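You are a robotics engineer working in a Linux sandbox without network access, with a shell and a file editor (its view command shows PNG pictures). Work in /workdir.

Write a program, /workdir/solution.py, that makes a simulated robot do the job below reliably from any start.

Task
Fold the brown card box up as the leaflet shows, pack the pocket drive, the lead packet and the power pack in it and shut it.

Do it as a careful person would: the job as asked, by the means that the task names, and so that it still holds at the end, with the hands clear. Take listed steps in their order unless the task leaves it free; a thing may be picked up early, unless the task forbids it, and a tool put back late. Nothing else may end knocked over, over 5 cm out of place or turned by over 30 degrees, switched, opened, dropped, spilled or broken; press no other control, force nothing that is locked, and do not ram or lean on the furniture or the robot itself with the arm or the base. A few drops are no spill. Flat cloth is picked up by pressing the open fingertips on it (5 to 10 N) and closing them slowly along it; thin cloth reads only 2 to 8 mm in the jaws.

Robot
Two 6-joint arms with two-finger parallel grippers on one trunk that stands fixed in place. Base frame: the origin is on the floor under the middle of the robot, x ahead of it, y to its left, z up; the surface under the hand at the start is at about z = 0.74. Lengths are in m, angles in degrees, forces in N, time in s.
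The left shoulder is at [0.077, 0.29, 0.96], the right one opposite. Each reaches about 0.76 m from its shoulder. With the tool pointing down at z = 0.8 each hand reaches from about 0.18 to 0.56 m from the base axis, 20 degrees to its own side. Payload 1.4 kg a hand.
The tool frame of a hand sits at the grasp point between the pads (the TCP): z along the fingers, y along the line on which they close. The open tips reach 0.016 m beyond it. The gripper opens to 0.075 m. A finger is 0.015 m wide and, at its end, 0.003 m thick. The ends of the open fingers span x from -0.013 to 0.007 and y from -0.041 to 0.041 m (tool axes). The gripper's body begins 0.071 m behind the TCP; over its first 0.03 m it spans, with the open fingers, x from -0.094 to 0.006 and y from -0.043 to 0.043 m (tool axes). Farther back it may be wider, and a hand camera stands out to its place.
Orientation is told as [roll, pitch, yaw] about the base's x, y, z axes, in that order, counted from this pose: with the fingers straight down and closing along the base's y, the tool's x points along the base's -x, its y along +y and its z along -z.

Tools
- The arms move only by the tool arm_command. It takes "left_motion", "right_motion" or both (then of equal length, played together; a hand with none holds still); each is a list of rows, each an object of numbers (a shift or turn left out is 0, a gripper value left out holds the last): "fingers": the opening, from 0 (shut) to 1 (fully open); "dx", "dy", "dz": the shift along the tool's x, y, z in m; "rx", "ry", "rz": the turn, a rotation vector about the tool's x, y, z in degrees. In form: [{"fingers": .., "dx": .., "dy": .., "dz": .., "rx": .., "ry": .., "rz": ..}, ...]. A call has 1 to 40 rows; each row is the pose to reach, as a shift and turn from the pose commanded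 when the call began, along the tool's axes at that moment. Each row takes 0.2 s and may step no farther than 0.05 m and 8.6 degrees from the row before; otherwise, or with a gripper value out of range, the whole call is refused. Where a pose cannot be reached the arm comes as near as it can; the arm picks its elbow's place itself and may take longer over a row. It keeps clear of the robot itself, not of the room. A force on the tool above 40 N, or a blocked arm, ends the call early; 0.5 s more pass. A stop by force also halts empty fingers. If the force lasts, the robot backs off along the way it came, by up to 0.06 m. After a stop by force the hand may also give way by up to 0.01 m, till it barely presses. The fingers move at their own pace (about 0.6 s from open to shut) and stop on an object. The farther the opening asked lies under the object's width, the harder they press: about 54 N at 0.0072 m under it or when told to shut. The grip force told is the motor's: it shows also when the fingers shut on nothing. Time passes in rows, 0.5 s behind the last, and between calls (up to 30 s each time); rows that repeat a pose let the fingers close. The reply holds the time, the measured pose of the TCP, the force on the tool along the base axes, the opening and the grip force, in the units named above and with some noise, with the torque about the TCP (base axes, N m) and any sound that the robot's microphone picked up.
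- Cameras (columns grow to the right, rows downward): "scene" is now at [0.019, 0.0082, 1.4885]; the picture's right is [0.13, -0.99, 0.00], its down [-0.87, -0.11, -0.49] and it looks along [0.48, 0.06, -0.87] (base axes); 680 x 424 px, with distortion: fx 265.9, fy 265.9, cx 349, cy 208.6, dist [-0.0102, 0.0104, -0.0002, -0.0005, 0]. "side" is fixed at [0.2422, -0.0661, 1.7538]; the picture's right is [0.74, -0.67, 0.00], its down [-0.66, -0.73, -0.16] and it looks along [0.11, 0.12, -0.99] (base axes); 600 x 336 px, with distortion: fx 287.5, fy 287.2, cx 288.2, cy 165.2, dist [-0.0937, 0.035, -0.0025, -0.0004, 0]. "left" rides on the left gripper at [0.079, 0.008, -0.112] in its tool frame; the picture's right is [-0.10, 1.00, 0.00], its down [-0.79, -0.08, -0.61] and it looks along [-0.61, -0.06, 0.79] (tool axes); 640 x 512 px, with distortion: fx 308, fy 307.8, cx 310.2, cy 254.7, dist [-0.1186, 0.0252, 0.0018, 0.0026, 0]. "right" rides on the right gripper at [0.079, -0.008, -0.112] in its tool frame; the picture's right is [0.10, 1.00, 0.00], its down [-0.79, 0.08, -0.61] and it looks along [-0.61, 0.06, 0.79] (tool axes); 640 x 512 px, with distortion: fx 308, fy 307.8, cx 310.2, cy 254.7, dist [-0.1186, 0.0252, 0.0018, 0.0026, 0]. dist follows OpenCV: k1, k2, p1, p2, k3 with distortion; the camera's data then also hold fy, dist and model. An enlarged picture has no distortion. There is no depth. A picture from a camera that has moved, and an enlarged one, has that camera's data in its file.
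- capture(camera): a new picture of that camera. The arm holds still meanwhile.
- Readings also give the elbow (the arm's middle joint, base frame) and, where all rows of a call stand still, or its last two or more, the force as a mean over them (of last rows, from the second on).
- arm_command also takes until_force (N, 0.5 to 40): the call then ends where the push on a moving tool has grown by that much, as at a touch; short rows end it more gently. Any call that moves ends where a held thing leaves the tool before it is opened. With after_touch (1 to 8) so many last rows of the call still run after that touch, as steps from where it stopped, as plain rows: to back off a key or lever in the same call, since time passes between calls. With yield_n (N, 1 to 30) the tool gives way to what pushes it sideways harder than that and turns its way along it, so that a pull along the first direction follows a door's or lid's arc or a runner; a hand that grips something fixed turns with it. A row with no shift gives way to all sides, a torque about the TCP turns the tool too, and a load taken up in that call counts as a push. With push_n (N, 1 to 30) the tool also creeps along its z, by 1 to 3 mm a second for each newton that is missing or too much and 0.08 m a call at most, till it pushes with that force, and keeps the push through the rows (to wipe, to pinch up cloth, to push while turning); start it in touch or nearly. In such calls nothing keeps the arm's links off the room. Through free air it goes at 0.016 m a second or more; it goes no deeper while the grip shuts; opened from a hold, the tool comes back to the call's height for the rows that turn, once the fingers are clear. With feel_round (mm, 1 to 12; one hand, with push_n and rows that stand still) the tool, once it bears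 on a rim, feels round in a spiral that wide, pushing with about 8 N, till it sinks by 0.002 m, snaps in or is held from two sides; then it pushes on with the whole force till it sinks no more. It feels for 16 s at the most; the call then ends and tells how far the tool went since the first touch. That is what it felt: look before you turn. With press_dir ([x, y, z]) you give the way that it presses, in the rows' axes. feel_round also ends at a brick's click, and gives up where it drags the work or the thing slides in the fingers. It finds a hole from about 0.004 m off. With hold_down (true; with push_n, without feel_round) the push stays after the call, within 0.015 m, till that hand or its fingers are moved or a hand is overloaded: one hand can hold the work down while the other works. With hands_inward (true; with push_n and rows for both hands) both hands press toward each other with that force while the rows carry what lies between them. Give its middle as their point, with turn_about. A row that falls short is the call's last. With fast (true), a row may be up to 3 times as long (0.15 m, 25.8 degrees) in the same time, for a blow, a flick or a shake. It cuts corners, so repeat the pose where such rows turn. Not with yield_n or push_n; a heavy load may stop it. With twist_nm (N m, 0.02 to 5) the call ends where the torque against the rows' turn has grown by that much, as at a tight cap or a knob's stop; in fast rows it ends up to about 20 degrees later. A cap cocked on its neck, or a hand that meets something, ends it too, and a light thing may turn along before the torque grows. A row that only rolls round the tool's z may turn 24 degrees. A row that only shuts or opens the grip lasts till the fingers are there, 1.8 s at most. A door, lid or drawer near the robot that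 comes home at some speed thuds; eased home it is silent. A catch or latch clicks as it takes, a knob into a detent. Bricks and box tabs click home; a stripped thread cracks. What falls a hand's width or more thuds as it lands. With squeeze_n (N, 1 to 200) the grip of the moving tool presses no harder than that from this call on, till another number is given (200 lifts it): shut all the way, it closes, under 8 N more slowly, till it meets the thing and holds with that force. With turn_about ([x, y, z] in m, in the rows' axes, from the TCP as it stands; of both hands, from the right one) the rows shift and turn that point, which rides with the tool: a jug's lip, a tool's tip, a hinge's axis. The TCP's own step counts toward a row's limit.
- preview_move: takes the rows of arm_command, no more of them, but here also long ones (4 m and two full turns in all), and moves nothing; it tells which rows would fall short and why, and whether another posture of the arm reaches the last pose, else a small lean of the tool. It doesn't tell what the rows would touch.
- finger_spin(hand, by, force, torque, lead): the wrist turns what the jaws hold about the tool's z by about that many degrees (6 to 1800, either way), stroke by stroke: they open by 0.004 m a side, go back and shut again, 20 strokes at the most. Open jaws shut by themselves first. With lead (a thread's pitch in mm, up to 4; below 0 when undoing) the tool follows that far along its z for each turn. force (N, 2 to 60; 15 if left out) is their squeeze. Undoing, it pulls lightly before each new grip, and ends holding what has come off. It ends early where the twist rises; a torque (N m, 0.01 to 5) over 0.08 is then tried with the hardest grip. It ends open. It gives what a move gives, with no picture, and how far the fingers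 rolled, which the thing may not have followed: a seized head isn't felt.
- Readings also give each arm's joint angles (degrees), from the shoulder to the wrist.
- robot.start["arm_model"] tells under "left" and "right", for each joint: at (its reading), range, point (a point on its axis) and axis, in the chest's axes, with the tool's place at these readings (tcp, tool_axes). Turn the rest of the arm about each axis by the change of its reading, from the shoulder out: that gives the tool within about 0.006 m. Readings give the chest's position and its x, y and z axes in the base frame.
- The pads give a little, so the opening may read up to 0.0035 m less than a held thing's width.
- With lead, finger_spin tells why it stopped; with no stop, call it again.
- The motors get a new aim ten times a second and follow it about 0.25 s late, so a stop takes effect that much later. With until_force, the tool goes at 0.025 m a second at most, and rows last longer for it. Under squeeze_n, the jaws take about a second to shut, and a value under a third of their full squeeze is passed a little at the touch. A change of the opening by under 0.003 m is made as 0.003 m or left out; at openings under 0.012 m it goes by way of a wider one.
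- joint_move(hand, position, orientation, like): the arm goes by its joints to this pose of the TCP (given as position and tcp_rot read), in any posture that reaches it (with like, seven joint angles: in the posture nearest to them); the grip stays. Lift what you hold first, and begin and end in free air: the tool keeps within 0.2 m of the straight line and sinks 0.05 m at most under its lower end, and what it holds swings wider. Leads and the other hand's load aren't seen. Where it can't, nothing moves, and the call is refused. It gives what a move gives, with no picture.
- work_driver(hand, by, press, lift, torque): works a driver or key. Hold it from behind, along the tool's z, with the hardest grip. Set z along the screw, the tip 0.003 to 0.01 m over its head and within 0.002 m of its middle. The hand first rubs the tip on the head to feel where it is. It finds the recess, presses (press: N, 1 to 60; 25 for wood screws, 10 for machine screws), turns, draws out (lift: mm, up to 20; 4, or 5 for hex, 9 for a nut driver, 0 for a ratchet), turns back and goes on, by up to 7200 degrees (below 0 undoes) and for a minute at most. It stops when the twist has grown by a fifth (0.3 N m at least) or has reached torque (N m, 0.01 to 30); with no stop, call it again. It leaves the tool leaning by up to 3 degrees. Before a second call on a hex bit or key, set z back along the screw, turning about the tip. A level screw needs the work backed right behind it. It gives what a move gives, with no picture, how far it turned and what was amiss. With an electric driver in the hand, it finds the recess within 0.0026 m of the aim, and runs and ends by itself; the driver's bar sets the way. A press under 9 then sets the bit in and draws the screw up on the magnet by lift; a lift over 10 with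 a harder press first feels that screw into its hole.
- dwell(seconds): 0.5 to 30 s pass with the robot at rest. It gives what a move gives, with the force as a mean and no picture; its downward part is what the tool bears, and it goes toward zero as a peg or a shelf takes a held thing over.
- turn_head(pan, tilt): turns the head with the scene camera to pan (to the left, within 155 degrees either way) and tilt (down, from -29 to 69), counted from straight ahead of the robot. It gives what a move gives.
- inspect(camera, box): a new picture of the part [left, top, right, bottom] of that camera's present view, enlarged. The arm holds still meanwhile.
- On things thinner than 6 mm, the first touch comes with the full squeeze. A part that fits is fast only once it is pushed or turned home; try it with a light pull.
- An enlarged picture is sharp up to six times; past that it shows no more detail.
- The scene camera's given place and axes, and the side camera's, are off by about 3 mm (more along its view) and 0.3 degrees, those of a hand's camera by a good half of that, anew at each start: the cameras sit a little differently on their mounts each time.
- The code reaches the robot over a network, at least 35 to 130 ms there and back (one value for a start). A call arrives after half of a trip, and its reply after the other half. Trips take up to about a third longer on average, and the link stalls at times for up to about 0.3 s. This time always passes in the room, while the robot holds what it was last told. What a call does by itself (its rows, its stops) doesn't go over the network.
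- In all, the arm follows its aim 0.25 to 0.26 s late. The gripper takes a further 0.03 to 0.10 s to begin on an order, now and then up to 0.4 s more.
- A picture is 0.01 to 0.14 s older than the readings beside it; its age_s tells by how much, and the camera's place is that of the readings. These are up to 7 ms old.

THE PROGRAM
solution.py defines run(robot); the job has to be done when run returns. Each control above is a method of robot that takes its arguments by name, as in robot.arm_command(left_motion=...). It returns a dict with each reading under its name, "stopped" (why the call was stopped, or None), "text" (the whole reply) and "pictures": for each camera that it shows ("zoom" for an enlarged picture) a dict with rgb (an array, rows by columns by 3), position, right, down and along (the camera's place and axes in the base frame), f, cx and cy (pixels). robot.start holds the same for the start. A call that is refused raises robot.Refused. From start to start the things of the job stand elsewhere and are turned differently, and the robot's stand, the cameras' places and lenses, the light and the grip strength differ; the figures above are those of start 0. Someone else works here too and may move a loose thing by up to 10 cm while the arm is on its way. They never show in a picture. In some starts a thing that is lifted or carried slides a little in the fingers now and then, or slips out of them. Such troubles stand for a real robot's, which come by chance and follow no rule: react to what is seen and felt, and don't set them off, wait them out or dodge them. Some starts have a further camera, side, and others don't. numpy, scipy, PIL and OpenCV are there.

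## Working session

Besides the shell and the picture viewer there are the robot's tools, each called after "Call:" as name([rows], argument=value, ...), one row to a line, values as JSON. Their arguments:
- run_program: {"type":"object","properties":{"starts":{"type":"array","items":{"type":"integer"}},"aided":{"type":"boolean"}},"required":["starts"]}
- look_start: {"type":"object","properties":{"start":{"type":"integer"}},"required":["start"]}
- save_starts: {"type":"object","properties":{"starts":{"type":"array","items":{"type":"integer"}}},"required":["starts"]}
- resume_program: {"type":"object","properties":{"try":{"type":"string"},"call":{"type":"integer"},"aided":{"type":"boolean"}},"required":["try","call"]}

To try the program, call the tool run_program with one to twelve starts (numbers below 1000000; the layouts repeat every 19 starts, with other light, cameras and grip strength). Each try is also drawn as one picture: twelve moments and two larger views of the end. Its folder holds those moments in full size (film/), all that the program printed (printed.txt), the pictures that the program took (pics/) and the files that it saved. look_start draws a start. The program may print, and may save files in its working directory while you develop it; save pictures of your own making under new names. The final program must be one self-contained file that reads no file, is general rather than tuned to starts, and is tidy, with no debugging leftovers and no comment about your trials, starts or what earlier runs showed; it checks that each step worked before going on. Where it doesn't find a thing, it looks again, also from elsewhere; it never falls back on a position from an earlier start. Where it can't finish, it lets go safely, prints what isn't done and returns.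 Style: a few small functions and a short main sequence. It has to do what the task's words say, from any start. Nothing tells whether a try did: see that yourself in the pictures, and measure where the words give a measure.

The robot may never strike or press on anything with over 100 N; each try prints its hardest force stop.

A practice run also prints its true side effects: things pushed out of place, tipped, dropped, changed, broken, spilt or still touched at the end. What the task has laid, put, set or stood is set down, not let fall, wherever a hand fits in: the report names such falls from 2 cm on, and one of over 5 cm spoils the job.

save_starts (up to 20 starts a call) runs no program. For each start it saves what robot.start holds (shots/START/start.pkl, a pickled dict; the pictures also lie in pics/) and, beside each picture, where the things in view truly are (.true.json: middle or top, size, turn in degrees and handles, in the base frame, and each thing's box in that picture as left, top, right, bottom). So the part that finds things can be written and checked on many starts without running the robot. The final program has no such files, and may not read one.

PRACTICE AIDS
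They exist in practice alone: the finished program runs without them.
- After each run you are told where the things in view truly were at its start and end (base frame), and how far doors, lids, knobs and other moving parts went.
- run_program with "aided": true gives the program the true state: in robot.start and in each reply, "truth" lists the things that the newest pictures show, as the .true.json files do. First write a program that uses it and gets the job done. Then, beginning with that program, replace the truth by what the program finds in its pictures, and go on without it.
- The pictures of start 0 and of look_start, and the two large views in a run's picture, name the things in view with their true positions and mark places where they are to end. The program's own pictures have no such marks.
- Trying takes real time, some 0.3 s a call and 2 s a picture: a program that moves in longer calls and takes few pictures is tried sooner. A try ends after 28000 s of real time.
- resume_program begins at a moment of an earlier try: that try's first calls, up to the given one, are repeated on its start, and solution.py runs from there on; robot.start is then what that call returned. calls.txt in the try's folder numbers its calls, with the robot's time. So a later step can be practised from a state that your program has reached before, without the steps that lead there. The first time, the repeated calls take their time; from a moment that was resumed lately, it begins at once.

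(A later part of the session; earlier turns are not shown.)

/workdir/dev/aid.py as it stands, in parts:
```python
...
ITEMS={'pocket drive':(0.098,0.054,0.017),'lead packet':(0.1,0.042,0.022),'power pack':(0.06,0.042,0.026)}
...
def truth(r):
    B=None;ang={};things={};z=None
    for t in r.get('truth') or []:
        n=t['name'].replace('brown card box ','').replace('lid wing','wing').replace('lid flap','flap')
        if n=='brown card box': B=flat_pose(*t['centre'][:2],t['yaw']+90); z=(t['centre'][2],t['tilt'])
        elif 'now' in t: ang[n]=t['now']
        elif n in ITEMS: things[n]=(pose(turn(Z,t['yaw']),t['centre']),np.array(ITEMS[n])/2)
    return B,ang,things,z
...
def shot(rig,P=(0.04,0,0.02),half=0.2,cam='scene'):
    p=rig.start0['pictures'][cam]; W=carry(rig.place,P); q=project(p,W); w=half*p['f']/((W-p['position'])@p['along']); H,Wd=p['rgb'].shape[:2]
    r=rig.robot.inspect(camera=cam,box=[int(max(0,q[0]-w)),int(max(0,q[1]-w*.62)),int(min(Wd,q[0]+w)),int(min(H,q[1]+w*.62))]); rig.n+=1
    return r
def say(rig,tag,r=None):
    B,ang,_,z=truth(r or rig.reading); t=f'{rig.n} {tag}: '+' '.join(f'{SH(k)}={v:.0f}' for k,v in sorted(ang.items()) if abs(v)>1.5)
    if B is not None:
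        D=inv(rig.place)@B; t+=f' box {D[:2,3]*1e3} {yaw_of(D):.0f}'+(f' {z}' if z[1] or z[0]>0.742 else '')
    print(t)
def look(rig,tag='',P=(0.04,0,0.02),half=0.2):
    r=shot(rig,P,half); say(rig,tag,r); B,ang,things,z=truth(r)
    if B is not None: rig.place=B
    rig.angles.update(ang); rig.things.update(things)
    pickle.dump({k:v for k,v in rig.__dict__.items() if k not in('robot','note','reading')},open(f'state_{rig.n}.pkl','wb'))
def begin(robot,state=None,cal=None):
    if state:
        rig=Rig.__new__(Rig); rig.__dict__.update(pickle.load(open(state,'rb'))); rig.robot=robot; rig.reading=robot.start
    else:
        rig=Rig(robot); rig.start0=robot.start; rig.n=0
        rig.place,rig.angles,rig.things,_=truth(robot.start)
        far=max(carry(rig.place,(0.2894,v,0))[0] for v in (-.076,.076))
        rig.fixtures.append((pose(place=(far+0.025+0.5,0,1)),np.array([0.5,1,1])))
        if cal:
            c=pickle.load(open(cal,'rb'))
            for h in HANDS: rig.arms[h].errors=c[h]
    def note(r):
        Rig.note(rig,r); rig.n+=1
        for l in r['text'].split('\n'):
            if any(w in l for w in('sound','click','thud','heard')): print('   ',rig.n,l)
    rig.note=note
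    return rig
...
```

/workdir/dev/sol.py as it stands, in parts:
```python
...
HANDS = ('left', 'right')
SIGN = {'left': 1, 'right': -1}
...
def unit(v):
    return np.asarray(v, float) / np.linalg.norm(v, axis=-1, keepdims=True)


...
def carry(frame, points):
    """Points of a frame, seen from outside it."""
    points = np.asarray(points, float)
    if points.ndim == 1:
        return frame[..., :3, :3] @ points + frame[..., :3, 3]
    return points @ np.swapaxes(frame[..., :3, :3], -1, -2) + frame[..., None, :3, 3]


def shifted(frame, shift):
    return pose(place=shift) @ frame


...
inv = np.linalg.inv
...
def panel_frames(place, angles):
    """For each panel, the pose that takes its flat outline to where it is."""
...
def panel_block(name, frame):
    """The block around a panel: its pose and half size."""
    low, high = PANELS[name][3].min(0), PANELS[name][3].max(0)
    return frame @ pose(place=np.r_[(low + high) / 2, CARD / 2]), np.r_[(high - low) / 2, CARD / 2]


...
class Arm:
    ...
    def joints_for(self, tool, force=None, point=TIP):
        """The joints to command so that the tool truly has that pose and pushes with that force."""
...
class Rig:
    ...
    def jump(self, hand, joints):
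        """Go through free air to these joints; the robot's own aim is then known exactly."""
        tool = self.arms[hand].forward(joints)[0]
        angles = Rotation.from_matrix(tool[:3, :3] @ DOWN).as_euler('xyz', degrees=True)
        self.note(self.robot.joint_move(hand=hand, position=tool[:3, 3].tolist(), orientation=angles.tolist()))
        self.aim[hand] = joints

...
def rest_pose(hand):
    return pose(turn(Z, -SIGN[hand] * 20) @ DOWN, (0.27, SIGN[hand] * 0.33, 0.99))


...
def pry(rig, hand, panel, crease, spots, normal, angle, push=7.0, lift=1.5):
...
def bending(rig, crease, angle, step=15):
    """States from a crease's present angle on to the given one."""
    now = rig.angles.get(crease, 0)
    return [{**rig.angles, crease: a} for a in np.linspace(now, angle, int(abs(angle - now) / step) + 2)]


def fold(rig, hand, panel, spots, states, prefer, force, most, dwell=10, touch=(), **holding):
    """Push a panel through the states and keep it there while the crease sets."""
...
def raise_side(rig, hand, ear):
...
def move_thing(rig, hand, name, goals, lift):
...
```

```bash
cd /workdir; ls runs/016_start0/film runs/016_start0/pics; cat > dev/sheet.py <<'EOF'
import sys,cv2,numpy as np,glob
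# sheet.py out cols scale [x0 y0 x1 y1|-] files...
out,cols,sc=sys.argv[1],int(sys.argv[2]),float(sys.argv[3]); crop=sys.argv[4]; fs=sys.argv[5:]
ims=[]
for f in fs:
    im=cv2.imread(f)
    if crop!='-': a,b,c,d=map(int,crop.split(',')); im=im[b:d,a:c]
    im=cv2.resize(im,None,fx=sc,fy=sc,interpolation=cv2.INTER_CUBIC if sc>1 else cv2.INTER_AREA)
    im=((im/255.)**0.8*255).astype(np.uint8); cv2.putText(im,f.split('/')[-1][:-4],(3,14),0,0.5,(0,255,255),1); ims.append(im)
H,W=max(i.shape[0] for i in ims),max(i.shape[1] for i in ims)
ims=[cv2.copyMakeBorder(i,0,H-i.shape[0],0,W-i.shape[1],0) for i in ims]
while len(ims)%cols: ims.append(np.zeros_like(ims[0]))
cv2.imwrite(out,np.vstack([np.hstack(ims[i:i+cols]) for i in range(0,len(ims),cols)]))
EOF
python3 dev/sheet.py /tmp/s.png 3 2 300,130,520,290 $(ls runs/016_start0/film/* | sed -n '1p;4,6p;10,11p')
```

```text
runs/016_start0/film:
00_0s.png
01_6s.png
02_11s.png
03_16s.png
04_27s.png
05_34s.png
06_40s.png
07_46s.png
08_52s.png
09_59s.png
10_64s.png
11_64s.png

runs/016_start0/pics:
000_left.json
000_left.png
000_right.json
000_right.png
000_scene.json
000_scene.png
000_side.json
000_side.png
024_zoom.json
024_zoom.png
044_zoom.json
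044_zoom.png
```

View /tmp/s.png

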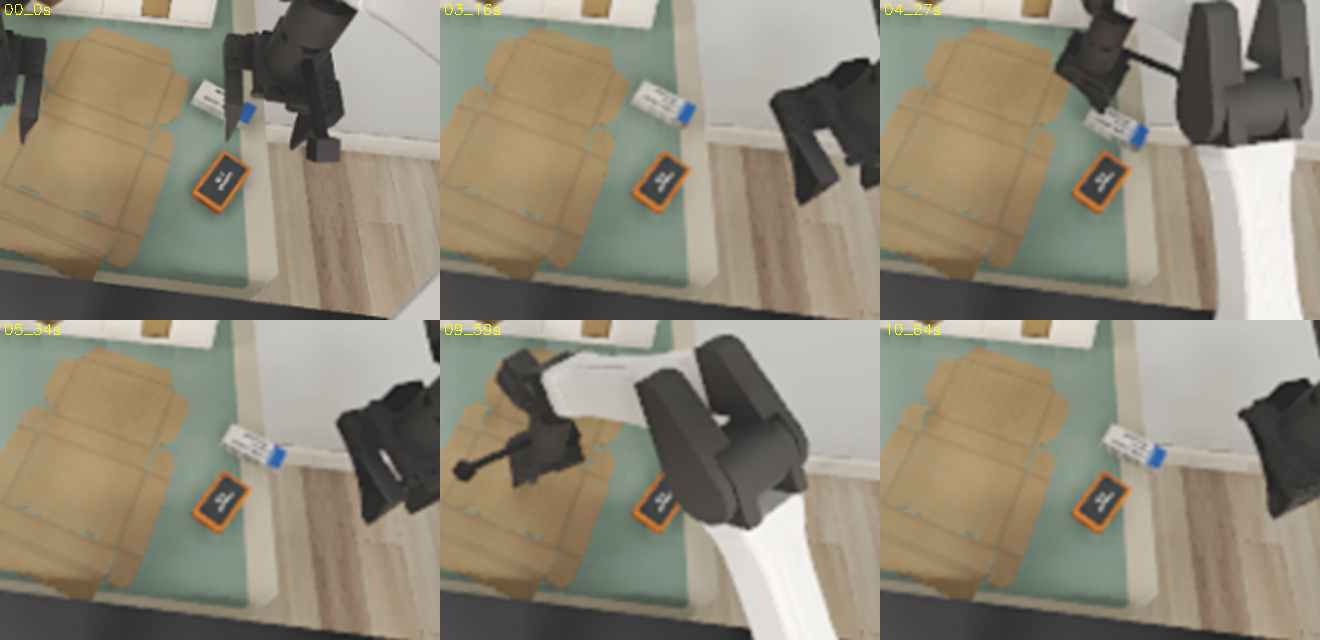

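```bash
cd /workdir; python3 - <<'EOF'
p='dev/aid.py'; s=open(p).read()
a=s.index('def look('); b=s.index('def begin(')
s=s[:a]+'''def look(rig,tag='',focus=(),half=0.15):
    rs=[shot(rig,(0.03,0,0.02),half)]; seen=set(truth(rs[0])[1])|set(truth(rs[0])[2])
    for n in focus:
        if n not in seen:
            P=carry(inv(rig.place),rig.things[n][0][:3,3] if n in ITEMS else panel_block(n,panel_frames(rig.place,rig.angles)[n])[0][:3,3])
            rs.append(shot(rig,P,0.09)); seen|=set(truth(rs[-1])[1])|set(truth(rs[-1])[2])
    r={'truth':sum([r['truth'] for r in rs],[])}; say(rig,tag,r); B,ang,things,z=truth(r)
    if B is not None: rig.place=B
    rig.angles.update(ang); rig.things.update(things)
    pickle.dump({k:v for k,v in rig.__dict__.items() if k not in('robot','note','reading')},open(f'state_{rig.n}.pkl','wb'))
def focus(rig,n):
    shot(rig,carry(inv(rig.place),panel_block(n,panel_frames(rig.place,rig.angles)[n])[0][:3,3]),0.1)
'''+s[b:]
open(p,'w').write(s)
EOF
cat > solution.py <<'EOF'
import sys; sys.path.insert(0,'/workdir/dev')
from aid import *
def run(robot):
    rig=begin(robot,cal='/workdir/dev/cal0.pkl'); sol.TRACE=trace
    for h in HANDS: rig.jump(h,rig.arms[h].joints_for(rest_pose(h)))
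    for h,name in (('left','power pack'),):
        move_thing(rig,h,name,[shifted(rig.things[name][0],rig.place[:3,1]*0.035*SIGN[h])],0.004)
    look(rig,'cleared',list(ITEMS))
    for h in HANDS:
        s=SIGN[h]
        for ear,spot,nn,at in (('back ear',(0.111,0.1328*s),(0.46,0.89*s),0.11),('front ear',(-0.116,0.1328*s),(-0.445,0.895*s),-0.114)):
            ear=f'{h} {ear}'
            pry(rig,h,ear,ear,[spot],nn,65); look(rig,'pried '+ear,[ear])
            if rig.angles[ear]<10: return
            sol.TRACE=trace if h=='right' else lambda *a:0
            focus(rig,ear)
            fold(rig,h,ear,[(at,0.12*s)],bending(rig,ear,150,20),unit((np.sign(at)*0.5,0.3*s,1)),1.5,4); look(rig,'folded '+ear,[ear])
    for h in HANDS:
        ear=f'{h} back ear' if h=='right' else f'{h} front ear'
        raise_side(rig,h,ear); look(rig,'side '+h,[ear,f'{h} side']+list(ITEMS))
EOF
```

```text
(no output)
```

Call:
run_program(starts=[0], aided=true)

```text
start 0: the program ran to its end; ended at 45 s after 27 calls; force stops 0; side effects: none; picture: runs/017_start0/film.png
truly, at the start (base frame, m): brown card box middle [0.368, 0.021, 0.741], turned -106.0 degrees; pocket drive middle [0.368, -0.213, 0.748], turned 147.0 degrees; brown card box inside top [0.37, 0.02, 0.743], turned -106.0 degrees; lead packet middle [0.513, -0.221, 0.751], turned 63.0 degrees; power pack middle [0.315, 0.229, 0.753], turned -51.0 degrees; brown card box left front ear middle [0.307, 0.161, 0.741], turned to -0.0 degrees (shut 90.0, open 0.0); brown card box front wall middle [0.276, 0.047, 0.741], turned to -0.0 degrees (shut 90.0, open 0.0); brown card box wall top middle [0.252, 0.054, 0.741], turned to -0.0 degrees (shut 90.0, open 0.0); brown card box left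 side middle [0.401, 0.134, 0.741], turned to 0.0 degrees (shut 90.0, open 0.0); brown card box inner wall middle [0.229, 0.061, 0.741], turned to 0.0 degrees (shut 90.0, open 0.0); brown card box right side middle [0.336, -0.093, 0.741], turned to 0.0 degrees (shut 90.0, open 0.0); brown card box right back ear middle [0.427, -0.119, 0.741], turned to 0.0 degrees (shut 90.0, open 0.0); brown card box right front ear middle [0.242, -0.065, 0.741], turned to -0.0 degrees (shut 90.0, open 0.0); brown card box left back ear middle [0.492, 0.108, 0.741], turned to 0.0 degrees (shut 90.0, open 0.0); brown card box right lid wing middle [0.52, -0.135, 0.741], turned to 0.0 degrees (shut 90.0, open 0.0); brown card box back wall middle [0.46, -0.006, 0.741], turned to -0.0 degrees (shut 90.0, open 0.0)
truly, at the end (base frame, m): brown card box middle [0.368, 0.021, 0.742], turned -106.0 degrees; pocket drive middle [0.368, -0.213, 0.748], turned 147.0 degrees; brown card box inside top [0.37, 0.02, 0.743], turned -106.0 degrees; lead packet middle [0.513, -0.221, 0.751], turned 63.0 degrees; power pack middle [0.323, 0.26, 0.753], turned -51.0 degrees; blue usb plug middle [0.25, 0.328, 0.744], turned -90.0 degrees; red usb plug middle [0.25, 0.37, 0.744], turned -90.0 degrees; blue usb lead middle [0.405, 0.315, 0.743]; red usb lead middle [0.405, 0.357, 0.743]; usb hub middle [0.323, 0.5, 0.764], turned -90.0 degrees; brown card box left front ear middle [0.307, 0.161, 0.742], turned to -0.0 degrees (shut 90.0, open 0.0); drive bank middle [0.462, 0.5, 0.785], turned -90.0 degrees; brown card box left side middle [0.401, 0.134, 0.742], turned to 0.8 degrees (shut 90.0, open 0.0); brown card box right side middle [0.336, -0.093, 0.742], turned to 0.0 degrees (shut 90.0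, open 0.0); brown card box right back ear middle [0.427, -0.119, 0.742], turned to 0.0 degrees (shut 90.0, open 0.0); brown card box right front ear middle [0.242, -0.065, 0.742], turned to 0.0 degrees (shut 90.0, open 0.0)
truly, parts that move: brown card box left front ear turns from 90 (shut) to 0 (open) degrees: -0 at the start, -0 to -0 on the way, -0 at the end; brown card box front wall turns from 90 (shut) to 0 (open) degrees: -0 at the start, -0 to -0 on the way, 0 at the end; brown card box wall top turns from 90 (shut) to 0 (open) degrees: -0 at the start, -0 to -0 on the way, -0 at the end; brown card box left side turns from 90 (shut) to 0 (open) degrees: 0 at the start, 0 to 0.8 on the way, 0.8 at the end; brown card box inner wall turns from 90 (shut) to 0 (open) degrees: 0 at the start, 0 to 0 on the way, -0 at the end; brown card box right side turns from 90 (shut) to 0 (open) degrees: 0 at the start, 0 to 0 on the way, 0 at the end; brown card box right back ear turns from 90 (shut) to 0 (open) degrees: 0 at the start, 0 to 0 on the way, 0 at the end; brown card box right front ear turns from 90 (shut) to 0 (open) degrees: -0 at the start, -0 to -0 on the way, 0 at the end
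11 cleared:  box [0. 0.] 0
27 pried left back ear:  box [0. 0.] 0
```

```bash
cd /workdir && ls -la . dev dev/src && cat solution.py
```

```text
.:
total 40
drwxr-xr-x  7 agent agent 4096 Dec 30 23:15 .
drwxr-xr-x 22 root  root  4096 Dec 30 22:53 ..
drwxr-xr-x  4 agent agent 4096 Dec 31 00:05 dev
-rwxr-xr-x  1 agent agent   60 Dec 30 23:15 last.sh
drwxr-xr-x  2 agent agent 4096 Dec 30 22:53 pics
drwxr-xr-x 18 agent agent 4096 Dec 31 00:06 runs
drwxr-xr-x 21 agent agent 4096 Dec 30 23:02 shots
-rw-r--r--  1 agent agent 1100 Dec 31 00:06 solution.py
drwxr-xr-x  3 agent agent 4096 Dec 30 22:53 start0

dev:
total 3480
drwxr-xr-x 4 agent agent    4096 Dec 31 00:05 .
drwxr-xr-x 7 agent agent    4096 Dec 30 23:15 ..
drwxr-xr-x 2 agent agent    4096 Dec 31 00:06 __pycache__
-rw-r--r-- 1 agent agent    3275 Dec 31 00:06 aid.py
-rw-r--r-- 1 agent agent    2314 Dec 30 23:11 arm.py
-rw-r--r-- 1 agent agent    1610 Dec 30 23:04 base.py
-rwxr-xr-x 1 agent agent      74 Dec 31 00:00 build.sh
-rw-r--r-- 1 agent agent     549 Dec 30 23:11 cal0.pkl
-rw-r--r-- 1 agent agent    2097 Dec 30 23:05 ctl.py
-rw-r--r-- 1 agent agent    4926 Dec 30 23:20 ctl2.py
-rw-r--r-- 1 agent agent 3454256 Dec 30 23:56 hand_pics.pkl
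-rw-r--r-- 1 agent agent    1268 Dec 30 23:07 kin.py
-rw-r--r-- 1 agent agent    4917 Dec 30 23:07 model.py
-rw-r--r-- 1 agent agent     787 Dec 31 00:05 sheet.py
-rw-r--r-- 1 agent agent    1933 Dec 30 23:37 skills.py
-rw-r--r-- 1 agent agent   33411 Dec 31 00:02 sol.py
drwxr-xr-x 2 agent agent    4096 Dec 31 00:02 src

dev/src:
total 48
drwxr-xr-x 2 agent agent  4096 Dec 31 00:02 .
drwxr-xr-x 4 agent agent  4096 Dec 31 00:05 ..
-rw-r--r-- 1 agent agent  5299 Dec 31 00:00 10_geometry.py
-rw-r--r-- 1 agent agent  7395 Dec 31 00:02 20_arm.py
-rw-r--r-- 1 agent agent  8606 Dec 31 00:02 30_rig.py
-rw-r--r-- 1 agent agent 12111 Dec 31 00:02 50_skills.py
import sys; sys.path.insert(0,'/workdir/dev')
from aid import *
def run(robot):
    rig=begin(robot,cal='/workdir/dev/cal0.pkl'); sol.TRACE=trace
    for h in HANDS: rig.jump(h,rig.arms[h].joints_for(rest_pose(h)))
    for h,name in (('left','power pack'),):
        move_thing(rig,h,name,[shifted(rig.things[name][0],rig.place[:3,1]*0.035*SIGN[h])],0.004)
    look(rig,'cleared',list(ITEMS))
    for h in HANDS:
        s=SIGN[h]
        for ear,spot,nn,at in (('back ear',(0.111,0.1328*s),(0.46,0.89*s),0.11),('front ear',(-0.116,0.1328*s),(-0.445,0.895*s),-0.114)):
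            ear=f'{h} {ear}'
            pry(rig,h,ear,ear,[spot],nn,65); look(rig,'pried '+ear,[ear])
            if rig.angles[ear]<10: return
            sol.TRACE=trace if h=='right' else lambda *a:0
            focus(rig,ear)
            fold(rig,h,ear,[(at,0.12*s)],bending(rig,ear,150,20),unit((np.sign(at)*0.5,0.3*s,1)),1.5,4); look(rig,'folded '+ear,[ear])
    for h in HANDS:
        ear=f'{h} back ear' if h=='right' else f'{h} front ear'
        raise_side(rig,h,ear); look(rig,'side '+h,[ear,f'{h} side']+list(ITEMS))
```

```bash
cd /workdir && cat dev/src/10_geometry.py dev/src/20_arm.py
```

```text
"""Fold the flat card box, pack three things in it and shut it.

Lengths are in m and angles in degrees unless noted; a pose is a 4 x 4 matrix. The box frame
has its origin under the middle of the box's floor: x toward the lid, y to the left, z up.
"""
import itertools

import cv2
import numpy as np
from scipy.spatial.transform import Rotation

TABLE = 0.74
CARD = 0.0026
HANDS = ('left', 'right')
SIGN = {'left': 1, 'right': -1}
OTHER = {'left': 'right', 'right': 'left'}
X, Y, Z = np.eye(3)
DOWN = np.diag([-1.0, 1.0, -1.0])
TIP = np.array([0.001, 0.0, 0.016])
MAX_OPENING = 0.075


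class Setback(Exception):
    """A step could not be planned or did not work."""


# ---------------------------------------------------------------- geometry

def unit(v):
    return np.asarray(v, float) / np.linalg.norm(v, axis=-1, keepdims=True)


def turn(axis, degrees):
    """Rotation matrices about an axis."""
    return Rotation.from_rotvec(np.multiply.outer(degrees, unit(axis)), degrees=True).as_matrix()


def pose(rotation=np.eye(3), place=(0, 0, 0), point=(0, 0, 0)):
    """Poses with that rotation whose own `point` lies at `place`."""
    origin = np.asarray(place, float) - (rotation @ np.asarray(point, float)[..., None])[..., 0]
    result = np.zeros(origin.shape[:-1] + (4, 4))
    result[..., :3, :3], result[..., :3, 3], result[..., 3, 3] = rotation, origin, 1
    return result


def flat_pose(x, y, yaw, z=TABLE):
    return pose(turn(Z, yaw), (x, y, z))


def yaw_of(frame):
    return np.degrees(np.arctan2(frame[1, 0], frame[0, 0]))


def carry(frame, points):
    """Points of a frame, seen from outside it."""
    points = np.asarray(points, float)
    if points.ndim == 1:
        return frame[..., :3, :3] @ points + frame[..., :3, 3]
    return points @ np.swapaxes(frame[..., :3, :3], -1, -2) + frame[..., None, :3, 3]


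def shifted(frame, shift):
    return pose(place=shift) @ frame


def twist(six):
    """The pose given by a shift and a rotation vector in radians."""
    return pose(cv2.Rodrigues(np.array(six[3:], float))[0], six[:3])


def mismatch(a, b):
    """Shift and rotation vector (radians) from pose b to pose a."""
    return np.r_[a[:3, 3] - b[:3, 3], Rotation.from_matrix(a[:3, :3] @ b[:3, :3].T).as_rotvec()]


inv = np.linalg.inv


# ---------------------------------------------------------------- the card blank

def blank_panels():
    """Each panel's parent, a point and the axis of its crease, and its outline when flat."""
    def mirrored(outline):
        return [(x, -y) for x, y in outline[::-1]]

    def whole(half):
        return half + mirrored(half)

    panels = {
        'floor': (None, (0, 0), X, whole([(-74, 96.7), (74, 96.7)])),
        'front wall': ('floor', (-74, 0), Y, whole([(-117, 98.2), (-74, 98.2)])),
        'wall top': ('front wall', (-116.5, 0), Y, whole([(-124, 93.6), (-117, 93.8)])),
        'inner wall': ('wall top', (-123.8, 0), Y, whole(
            [(-164.5, 36), (-167.5, 38), (-167.5, 69), (-164.5, 71), (-164.5, 91), (-124, 93.6)])),
        'back wall': ('floor', (74, 0), -Y, whole([(74, 96.6), (117.2, 96.6)])),
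        'lid': ('back wall', (116.5, 0), -Y, whole([(117.2, 93), (254.6, 93)])),
        'flap': ('lid', (253.7, 0), -Y, whole([(254, 86.4), (289.4, 75.6)]))}
    outlines = {
        'side': [(-70.6, 96.7), (-71.4, 99.8), (-71.4, 139.4), (71.4, 139.4), (71.4, 99.8), (70.6, 96.7)],
        'front ear': [(-70.6, 99.8), (-126.2, 99.8), (-126.2, 127.8), (-106, 137.8), (-70.6, 137.8)],
        'back ear': [(70.6, 99.8), (70.6, 137.8), (101.6, 137.8), (121.4, 127.5), (121.4, 99.8)],
        'wing': [(123.5, 92), (125.5, 100), (131.5, 108), (143, 116.5), (161.5, 126.6), (234.7, 126.6),
                 (247.5, 92)]}
    for hand, s in SIGN.items():
        for part, parent, point, axis in (('side', 'floor', (0, 96.7 * s), X * s),
                                          ('front ear', f'{hand} side', (-70.6, 0), Y),
                                          ('back ear', f'{hand} side', (70.6, 0), -Y),
                                          ('wing', 'lid', (0, 92 * s), X * s)):
            outline = outlines[part] if s > 0 else mirrored(outlines[part])
            panels[f'{hand} {part}'] = parent, point, axis, outline
    return {name: (parent, np.r_[np.array(point) / 1000, CARD / 2], axis, np.array(outline) / 1000)
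            for name, (parent, point, axis, outline) in panels.items()}


PANELS = blank_panels()


def panel_frames(place, angles):
    """For each panel, the pose that takes its flat outline to where it is."""
    frames = {'floor': place}
    for name, (parent, point, axis, _) in PANELS.items():
        if parent:
            bend = cv2.Rodrigues(axis * np.radians(angles.get(name, 0.0)))[0]
            frames[name] = frames[parent] @ pose(bend, point, point)
    return frames


def panel_block(name, frame):
    """The block around a panel: its pose and half size."""
    low, high = PANELS[name][3].min(0), PANELS[name][3].max(0)
    return frame @ pose(place=np.r_[(low + high) / 2, CARD / 2]), np.r_[(high - low) / 2, CARD / 2]


def block_distance(points, block):
    frame, half = block
    beyond = np.abs((points - frame[:3, 3]) @ frame[:3, :3]) - half
    return np.linalg.norm(np.maximum(beyond, 0), axis=-1) + np.minimum(beyond.max(-1), 0)


# ---------------------------------------------------------------- the arms

JOINTS = [0, 1, 3, 4, 5, 6]
STIFFNESS = np.array([280.0, 420.0, 330.0, 14.0, 13.0, 10.0])  # N m per radian


def hand_balls(opening):
    """Balls (x, y, z, radius) that cover the hand, in the tool frame; the fingers come first."""
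    finger = []
    for z, back, thick in ((13, -6, 3), (7, -12, 4), (0, -18, 6), (-7, -24, 8), (-15, -31, 11),
                           (-25, -44, 16), (-37, -64, 23), (-50, -94, 25)):
        radius = max(thick / 2, 2.5)
        for x in np.linspace(back + radius, 6 - radius, int((6 - back) / (2 * radius)) + 1):
            finger += [(x, s * (opening * 500 + thick / 2), z, radius) for s in (1, -1)]
    rail = [(x, y, -68, 15) for x in (-81, -56, -31, -7) for y in (-32, -11, 11, 32)]
    motor = [(-44, 0, z, 31) for z in (-105, -135, -165)] + [(-80, 0, -92, 18)]
    camera = [(x, 0, -120, 11) for x in (0, 20, 40, 60)] + [(85, 0, -118, 21)]
    return np.array(finger + rail + motor + camera) / 1000


FINGER_BALLS = len(hand_balls(0)) - 25


class Arm:
    """One arm's kinematics (radians), with a fitted model of how the tool lies off its readings."""
    # Expected sizes of the joint offsets, the camera's mount error, the stand's error and the sag.
    SPREAD = np.r_[0.02, 0.02, 0.02, 0.06, 0.02, 0.02, [0.002] * 3, [0.01] * 3, [0.012] * 3, [0.01] * 3,
                   0.003, 0.003, 0.008, 0.015]

    def __init__(self, model, chest):
        self.given = np.radians(model['at'])[JOINTS]
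        self.limits = np.radians(model['range'])[JOINTS]
        self.points = np.array(model['point'])[JOINTS] + chest
        self.axes = unit(np.array(model['axis'])[JOINTS])
        self.tool = pose(Rotation.from_matrix(np.array(model['tool_axes']).T).as_matrix(), model['tcp'] + chest)
        self.errors = np.zeros(len(self.SPREAD))
        self.straight, self.pivots, axes = self.forward(np.zeros(6))
        self.mirror = np.sign(axes[0][2])

    def forward(self, joints):
        """The tool's pose as read, and each joint's point and axis."""
        rotation, shift, points, axes = np.eye(3), np.zeros(3), np.empty((6, 3)), np.empty((6, 3))
        for i in range(6):
            points[i], axes[i] = rotation @ self.points[i] + shift, rotation @ self.axes[i]
            rotation = rotation @ cv2.Rodrigues(self.axes[i] * (joints[i] - self.given[i]))[0]
            shift = points[i] - rotation @ self.points[i]
        return pose(rotation, shift) @ self.tool, points, axes

    def true_pose(self, joints, errors=None):
        errors = self.errors if errors is None else errors
        tool, points, axes = self.forward(joints)
        middles = np.array([(points[1] + points[2]) / 2, (points[2] + points[3]) / 2, points[4],
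                            carry(tool, (-0.044, 0, -0.09))])
        weights = np.array([14.0, 10.0, 9.0, 9.0])
        bent = joints + errors[:6]
        for j in range(1, 5):
            lever = weights[j - 1:] @ (middles[j - 1:] - points[j])
            bent[j] += errors[17 + j] * (lever[0] * axes[j][1] - lever[1] * axes[j][0])
        stand = pose(place=points[0]) @ twist(errors[12:18]) @ pose(place=-points[0])
        return stand @ self.forward(bent)[0] @ twist(errors[6:12])

    def calibrate(self, samples):
        """Fit the errors to pairs of joint readings and tool poses; return each pair's misfit."""
        weight = np.array([1, 1, 1, 0.2, 0.2, 0.2]) / 0.0006

        def residual(errors):
            return np.r_[np.ravel([mismatch(self.true_pose(joints, errors), tool) * weight
                                   for joints, tool in samples]), errors / self.SPREAD]

        for _ in range(3):
            now = residual(self.errors)
            slope = np.array([residual(self.errors + step) - now for step in np.eye(len(self.errors)) * 1e-5])
            self.errors = self.errors - np.linalg.lstsq(slope.T / 1e-5, now, rcond=None)[0]
        return np.linalg.norm(residual(self.errors)[:6 * len(samples)].reshape(-1, 6), axis=1) * 0.0006

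    def inverse(self, tools):
        """Joints for any number of read poses, their degrees of slack, and balls over the links."""
        base, shoulder, elbow, wrist, pan, roll = self.pivots
        cross = np.array([roll[0], pan[1], pan[2]])
        motion = tools @ inv(self.straight)
        centre = carry(motion, cross)
        swing = np.arctan2(centre[..., 1] - base[1], centre[..., 0] - base[0])
        out = np.stack([np.cos(swing), np.sin(swing), 0 * swing], -1)
        local = np.stack([out, np.cross(Z, out), 0 * out + Z], -2) @ motion[..., :3, :3]
        pitch = np.arctan2(self.mirror * local[..., 0, 1], self.mirror * local[..., 2, 1])
        ahead = np.sin(pitch)[..., None] * out + np.cos(pitch)[..., None] * Z
        across = np.cos(pitch)[..., None] * out - np.sin(pitch)[..., None] * Z
        at_wrist = centre - ahead * (cross - wrist)[2] - across * (cross - wrist)[0]
        at_shoulder = base + out * (shoulder - base)[0] + Z * (shoulder - base)[2]
        span = at_wrist - at_shoulder
        upper, fore = np.hypot(*(elbow - shoulder)[::2]), np.hypot(*(wrist - elbow)[::2])
        cosine = ((span ** 2).sum(-1) - upper ** 2 - fore ** 2) / (2 * upper * fore)
        bend = np.arccos(np.clip(cosine, -1, 1))
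        lift = np.arctan2((span * out).sum(-1), span[..., 2]) - np.arctan2(fore * np.sin(bend),
                                                                         upper + fore * np.cos(bend))
        first = lift - np.arctan2(*(elbow - shoulder)[::2])
        both = lift + bend - np.arctan2(*(wrist - elbow)[::2])
        joints = np.stack([self.mirror * swing, first, both - first, (pitch - both + np.pi) % (2 * np.pi) - np.pi,
                           np.arccos(np.clip(local[..., 1, 1], -1, 1)),
                           np.arctan2(self.mirror * local[..., 1, 0], -self.mirror * local[..., 1, 2])], -1)
        slack = np.minimum(joints - self.limits[:, 0], self.limits[:, 1] - joints).min(-1)
        at_elbow = at_shoulder + upper * (np.sin(lift)[..., None] * out + np.cos(lift)[..., None] * Z)
        links = [centre - across * 0.04, at_wrist] + [at_wrist + (at_elbow - at_wrist) * s for s in (0.2, 0.45, 0.7, 1)]
        links = np.stack(links, -2)
        return joints, np.degrees(np.minimum(slack, bend / 2 - 0.1)), np.concatenate([links, 0 * links[..., :1] + 0.046], -1)

    def joints_for(self, tool, force=None, point=TIP):
        """The joints to command so that the tool truly has that pose and pushes with that force."""
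        guess = tool
        for _ in range(4):
            joints = self.inverse(guess)[0]
            guess = guess @ inv(self.true_pose(joints)) @ tool
        if force is not None:
            joints = joints + self.levers(joints, point) @ force / STIFFNESS
        return np.clip(joints, self.limits[:, 0] + 0.01, self.limits[:, 1] - 0.01)

    def levers(self, joints, point):
        tool, points, axes = self.forward(joints)
        return np.cross(axes, carry(tool, point) - points)

    def balls(self, tools, opening):
        """Slack of the joints and balls over hand and forearm, for any number of true poses."""
        _, slack, links = self.inverse(tools)
        hand = hand_balls(opening)
        centres = carry(tools, hand[:, :3])
        return slack, np.concatenate([np.concatenate([centres, 0 * centres[..., :1] + hand[:, 3:]], -1), links], -2)
```

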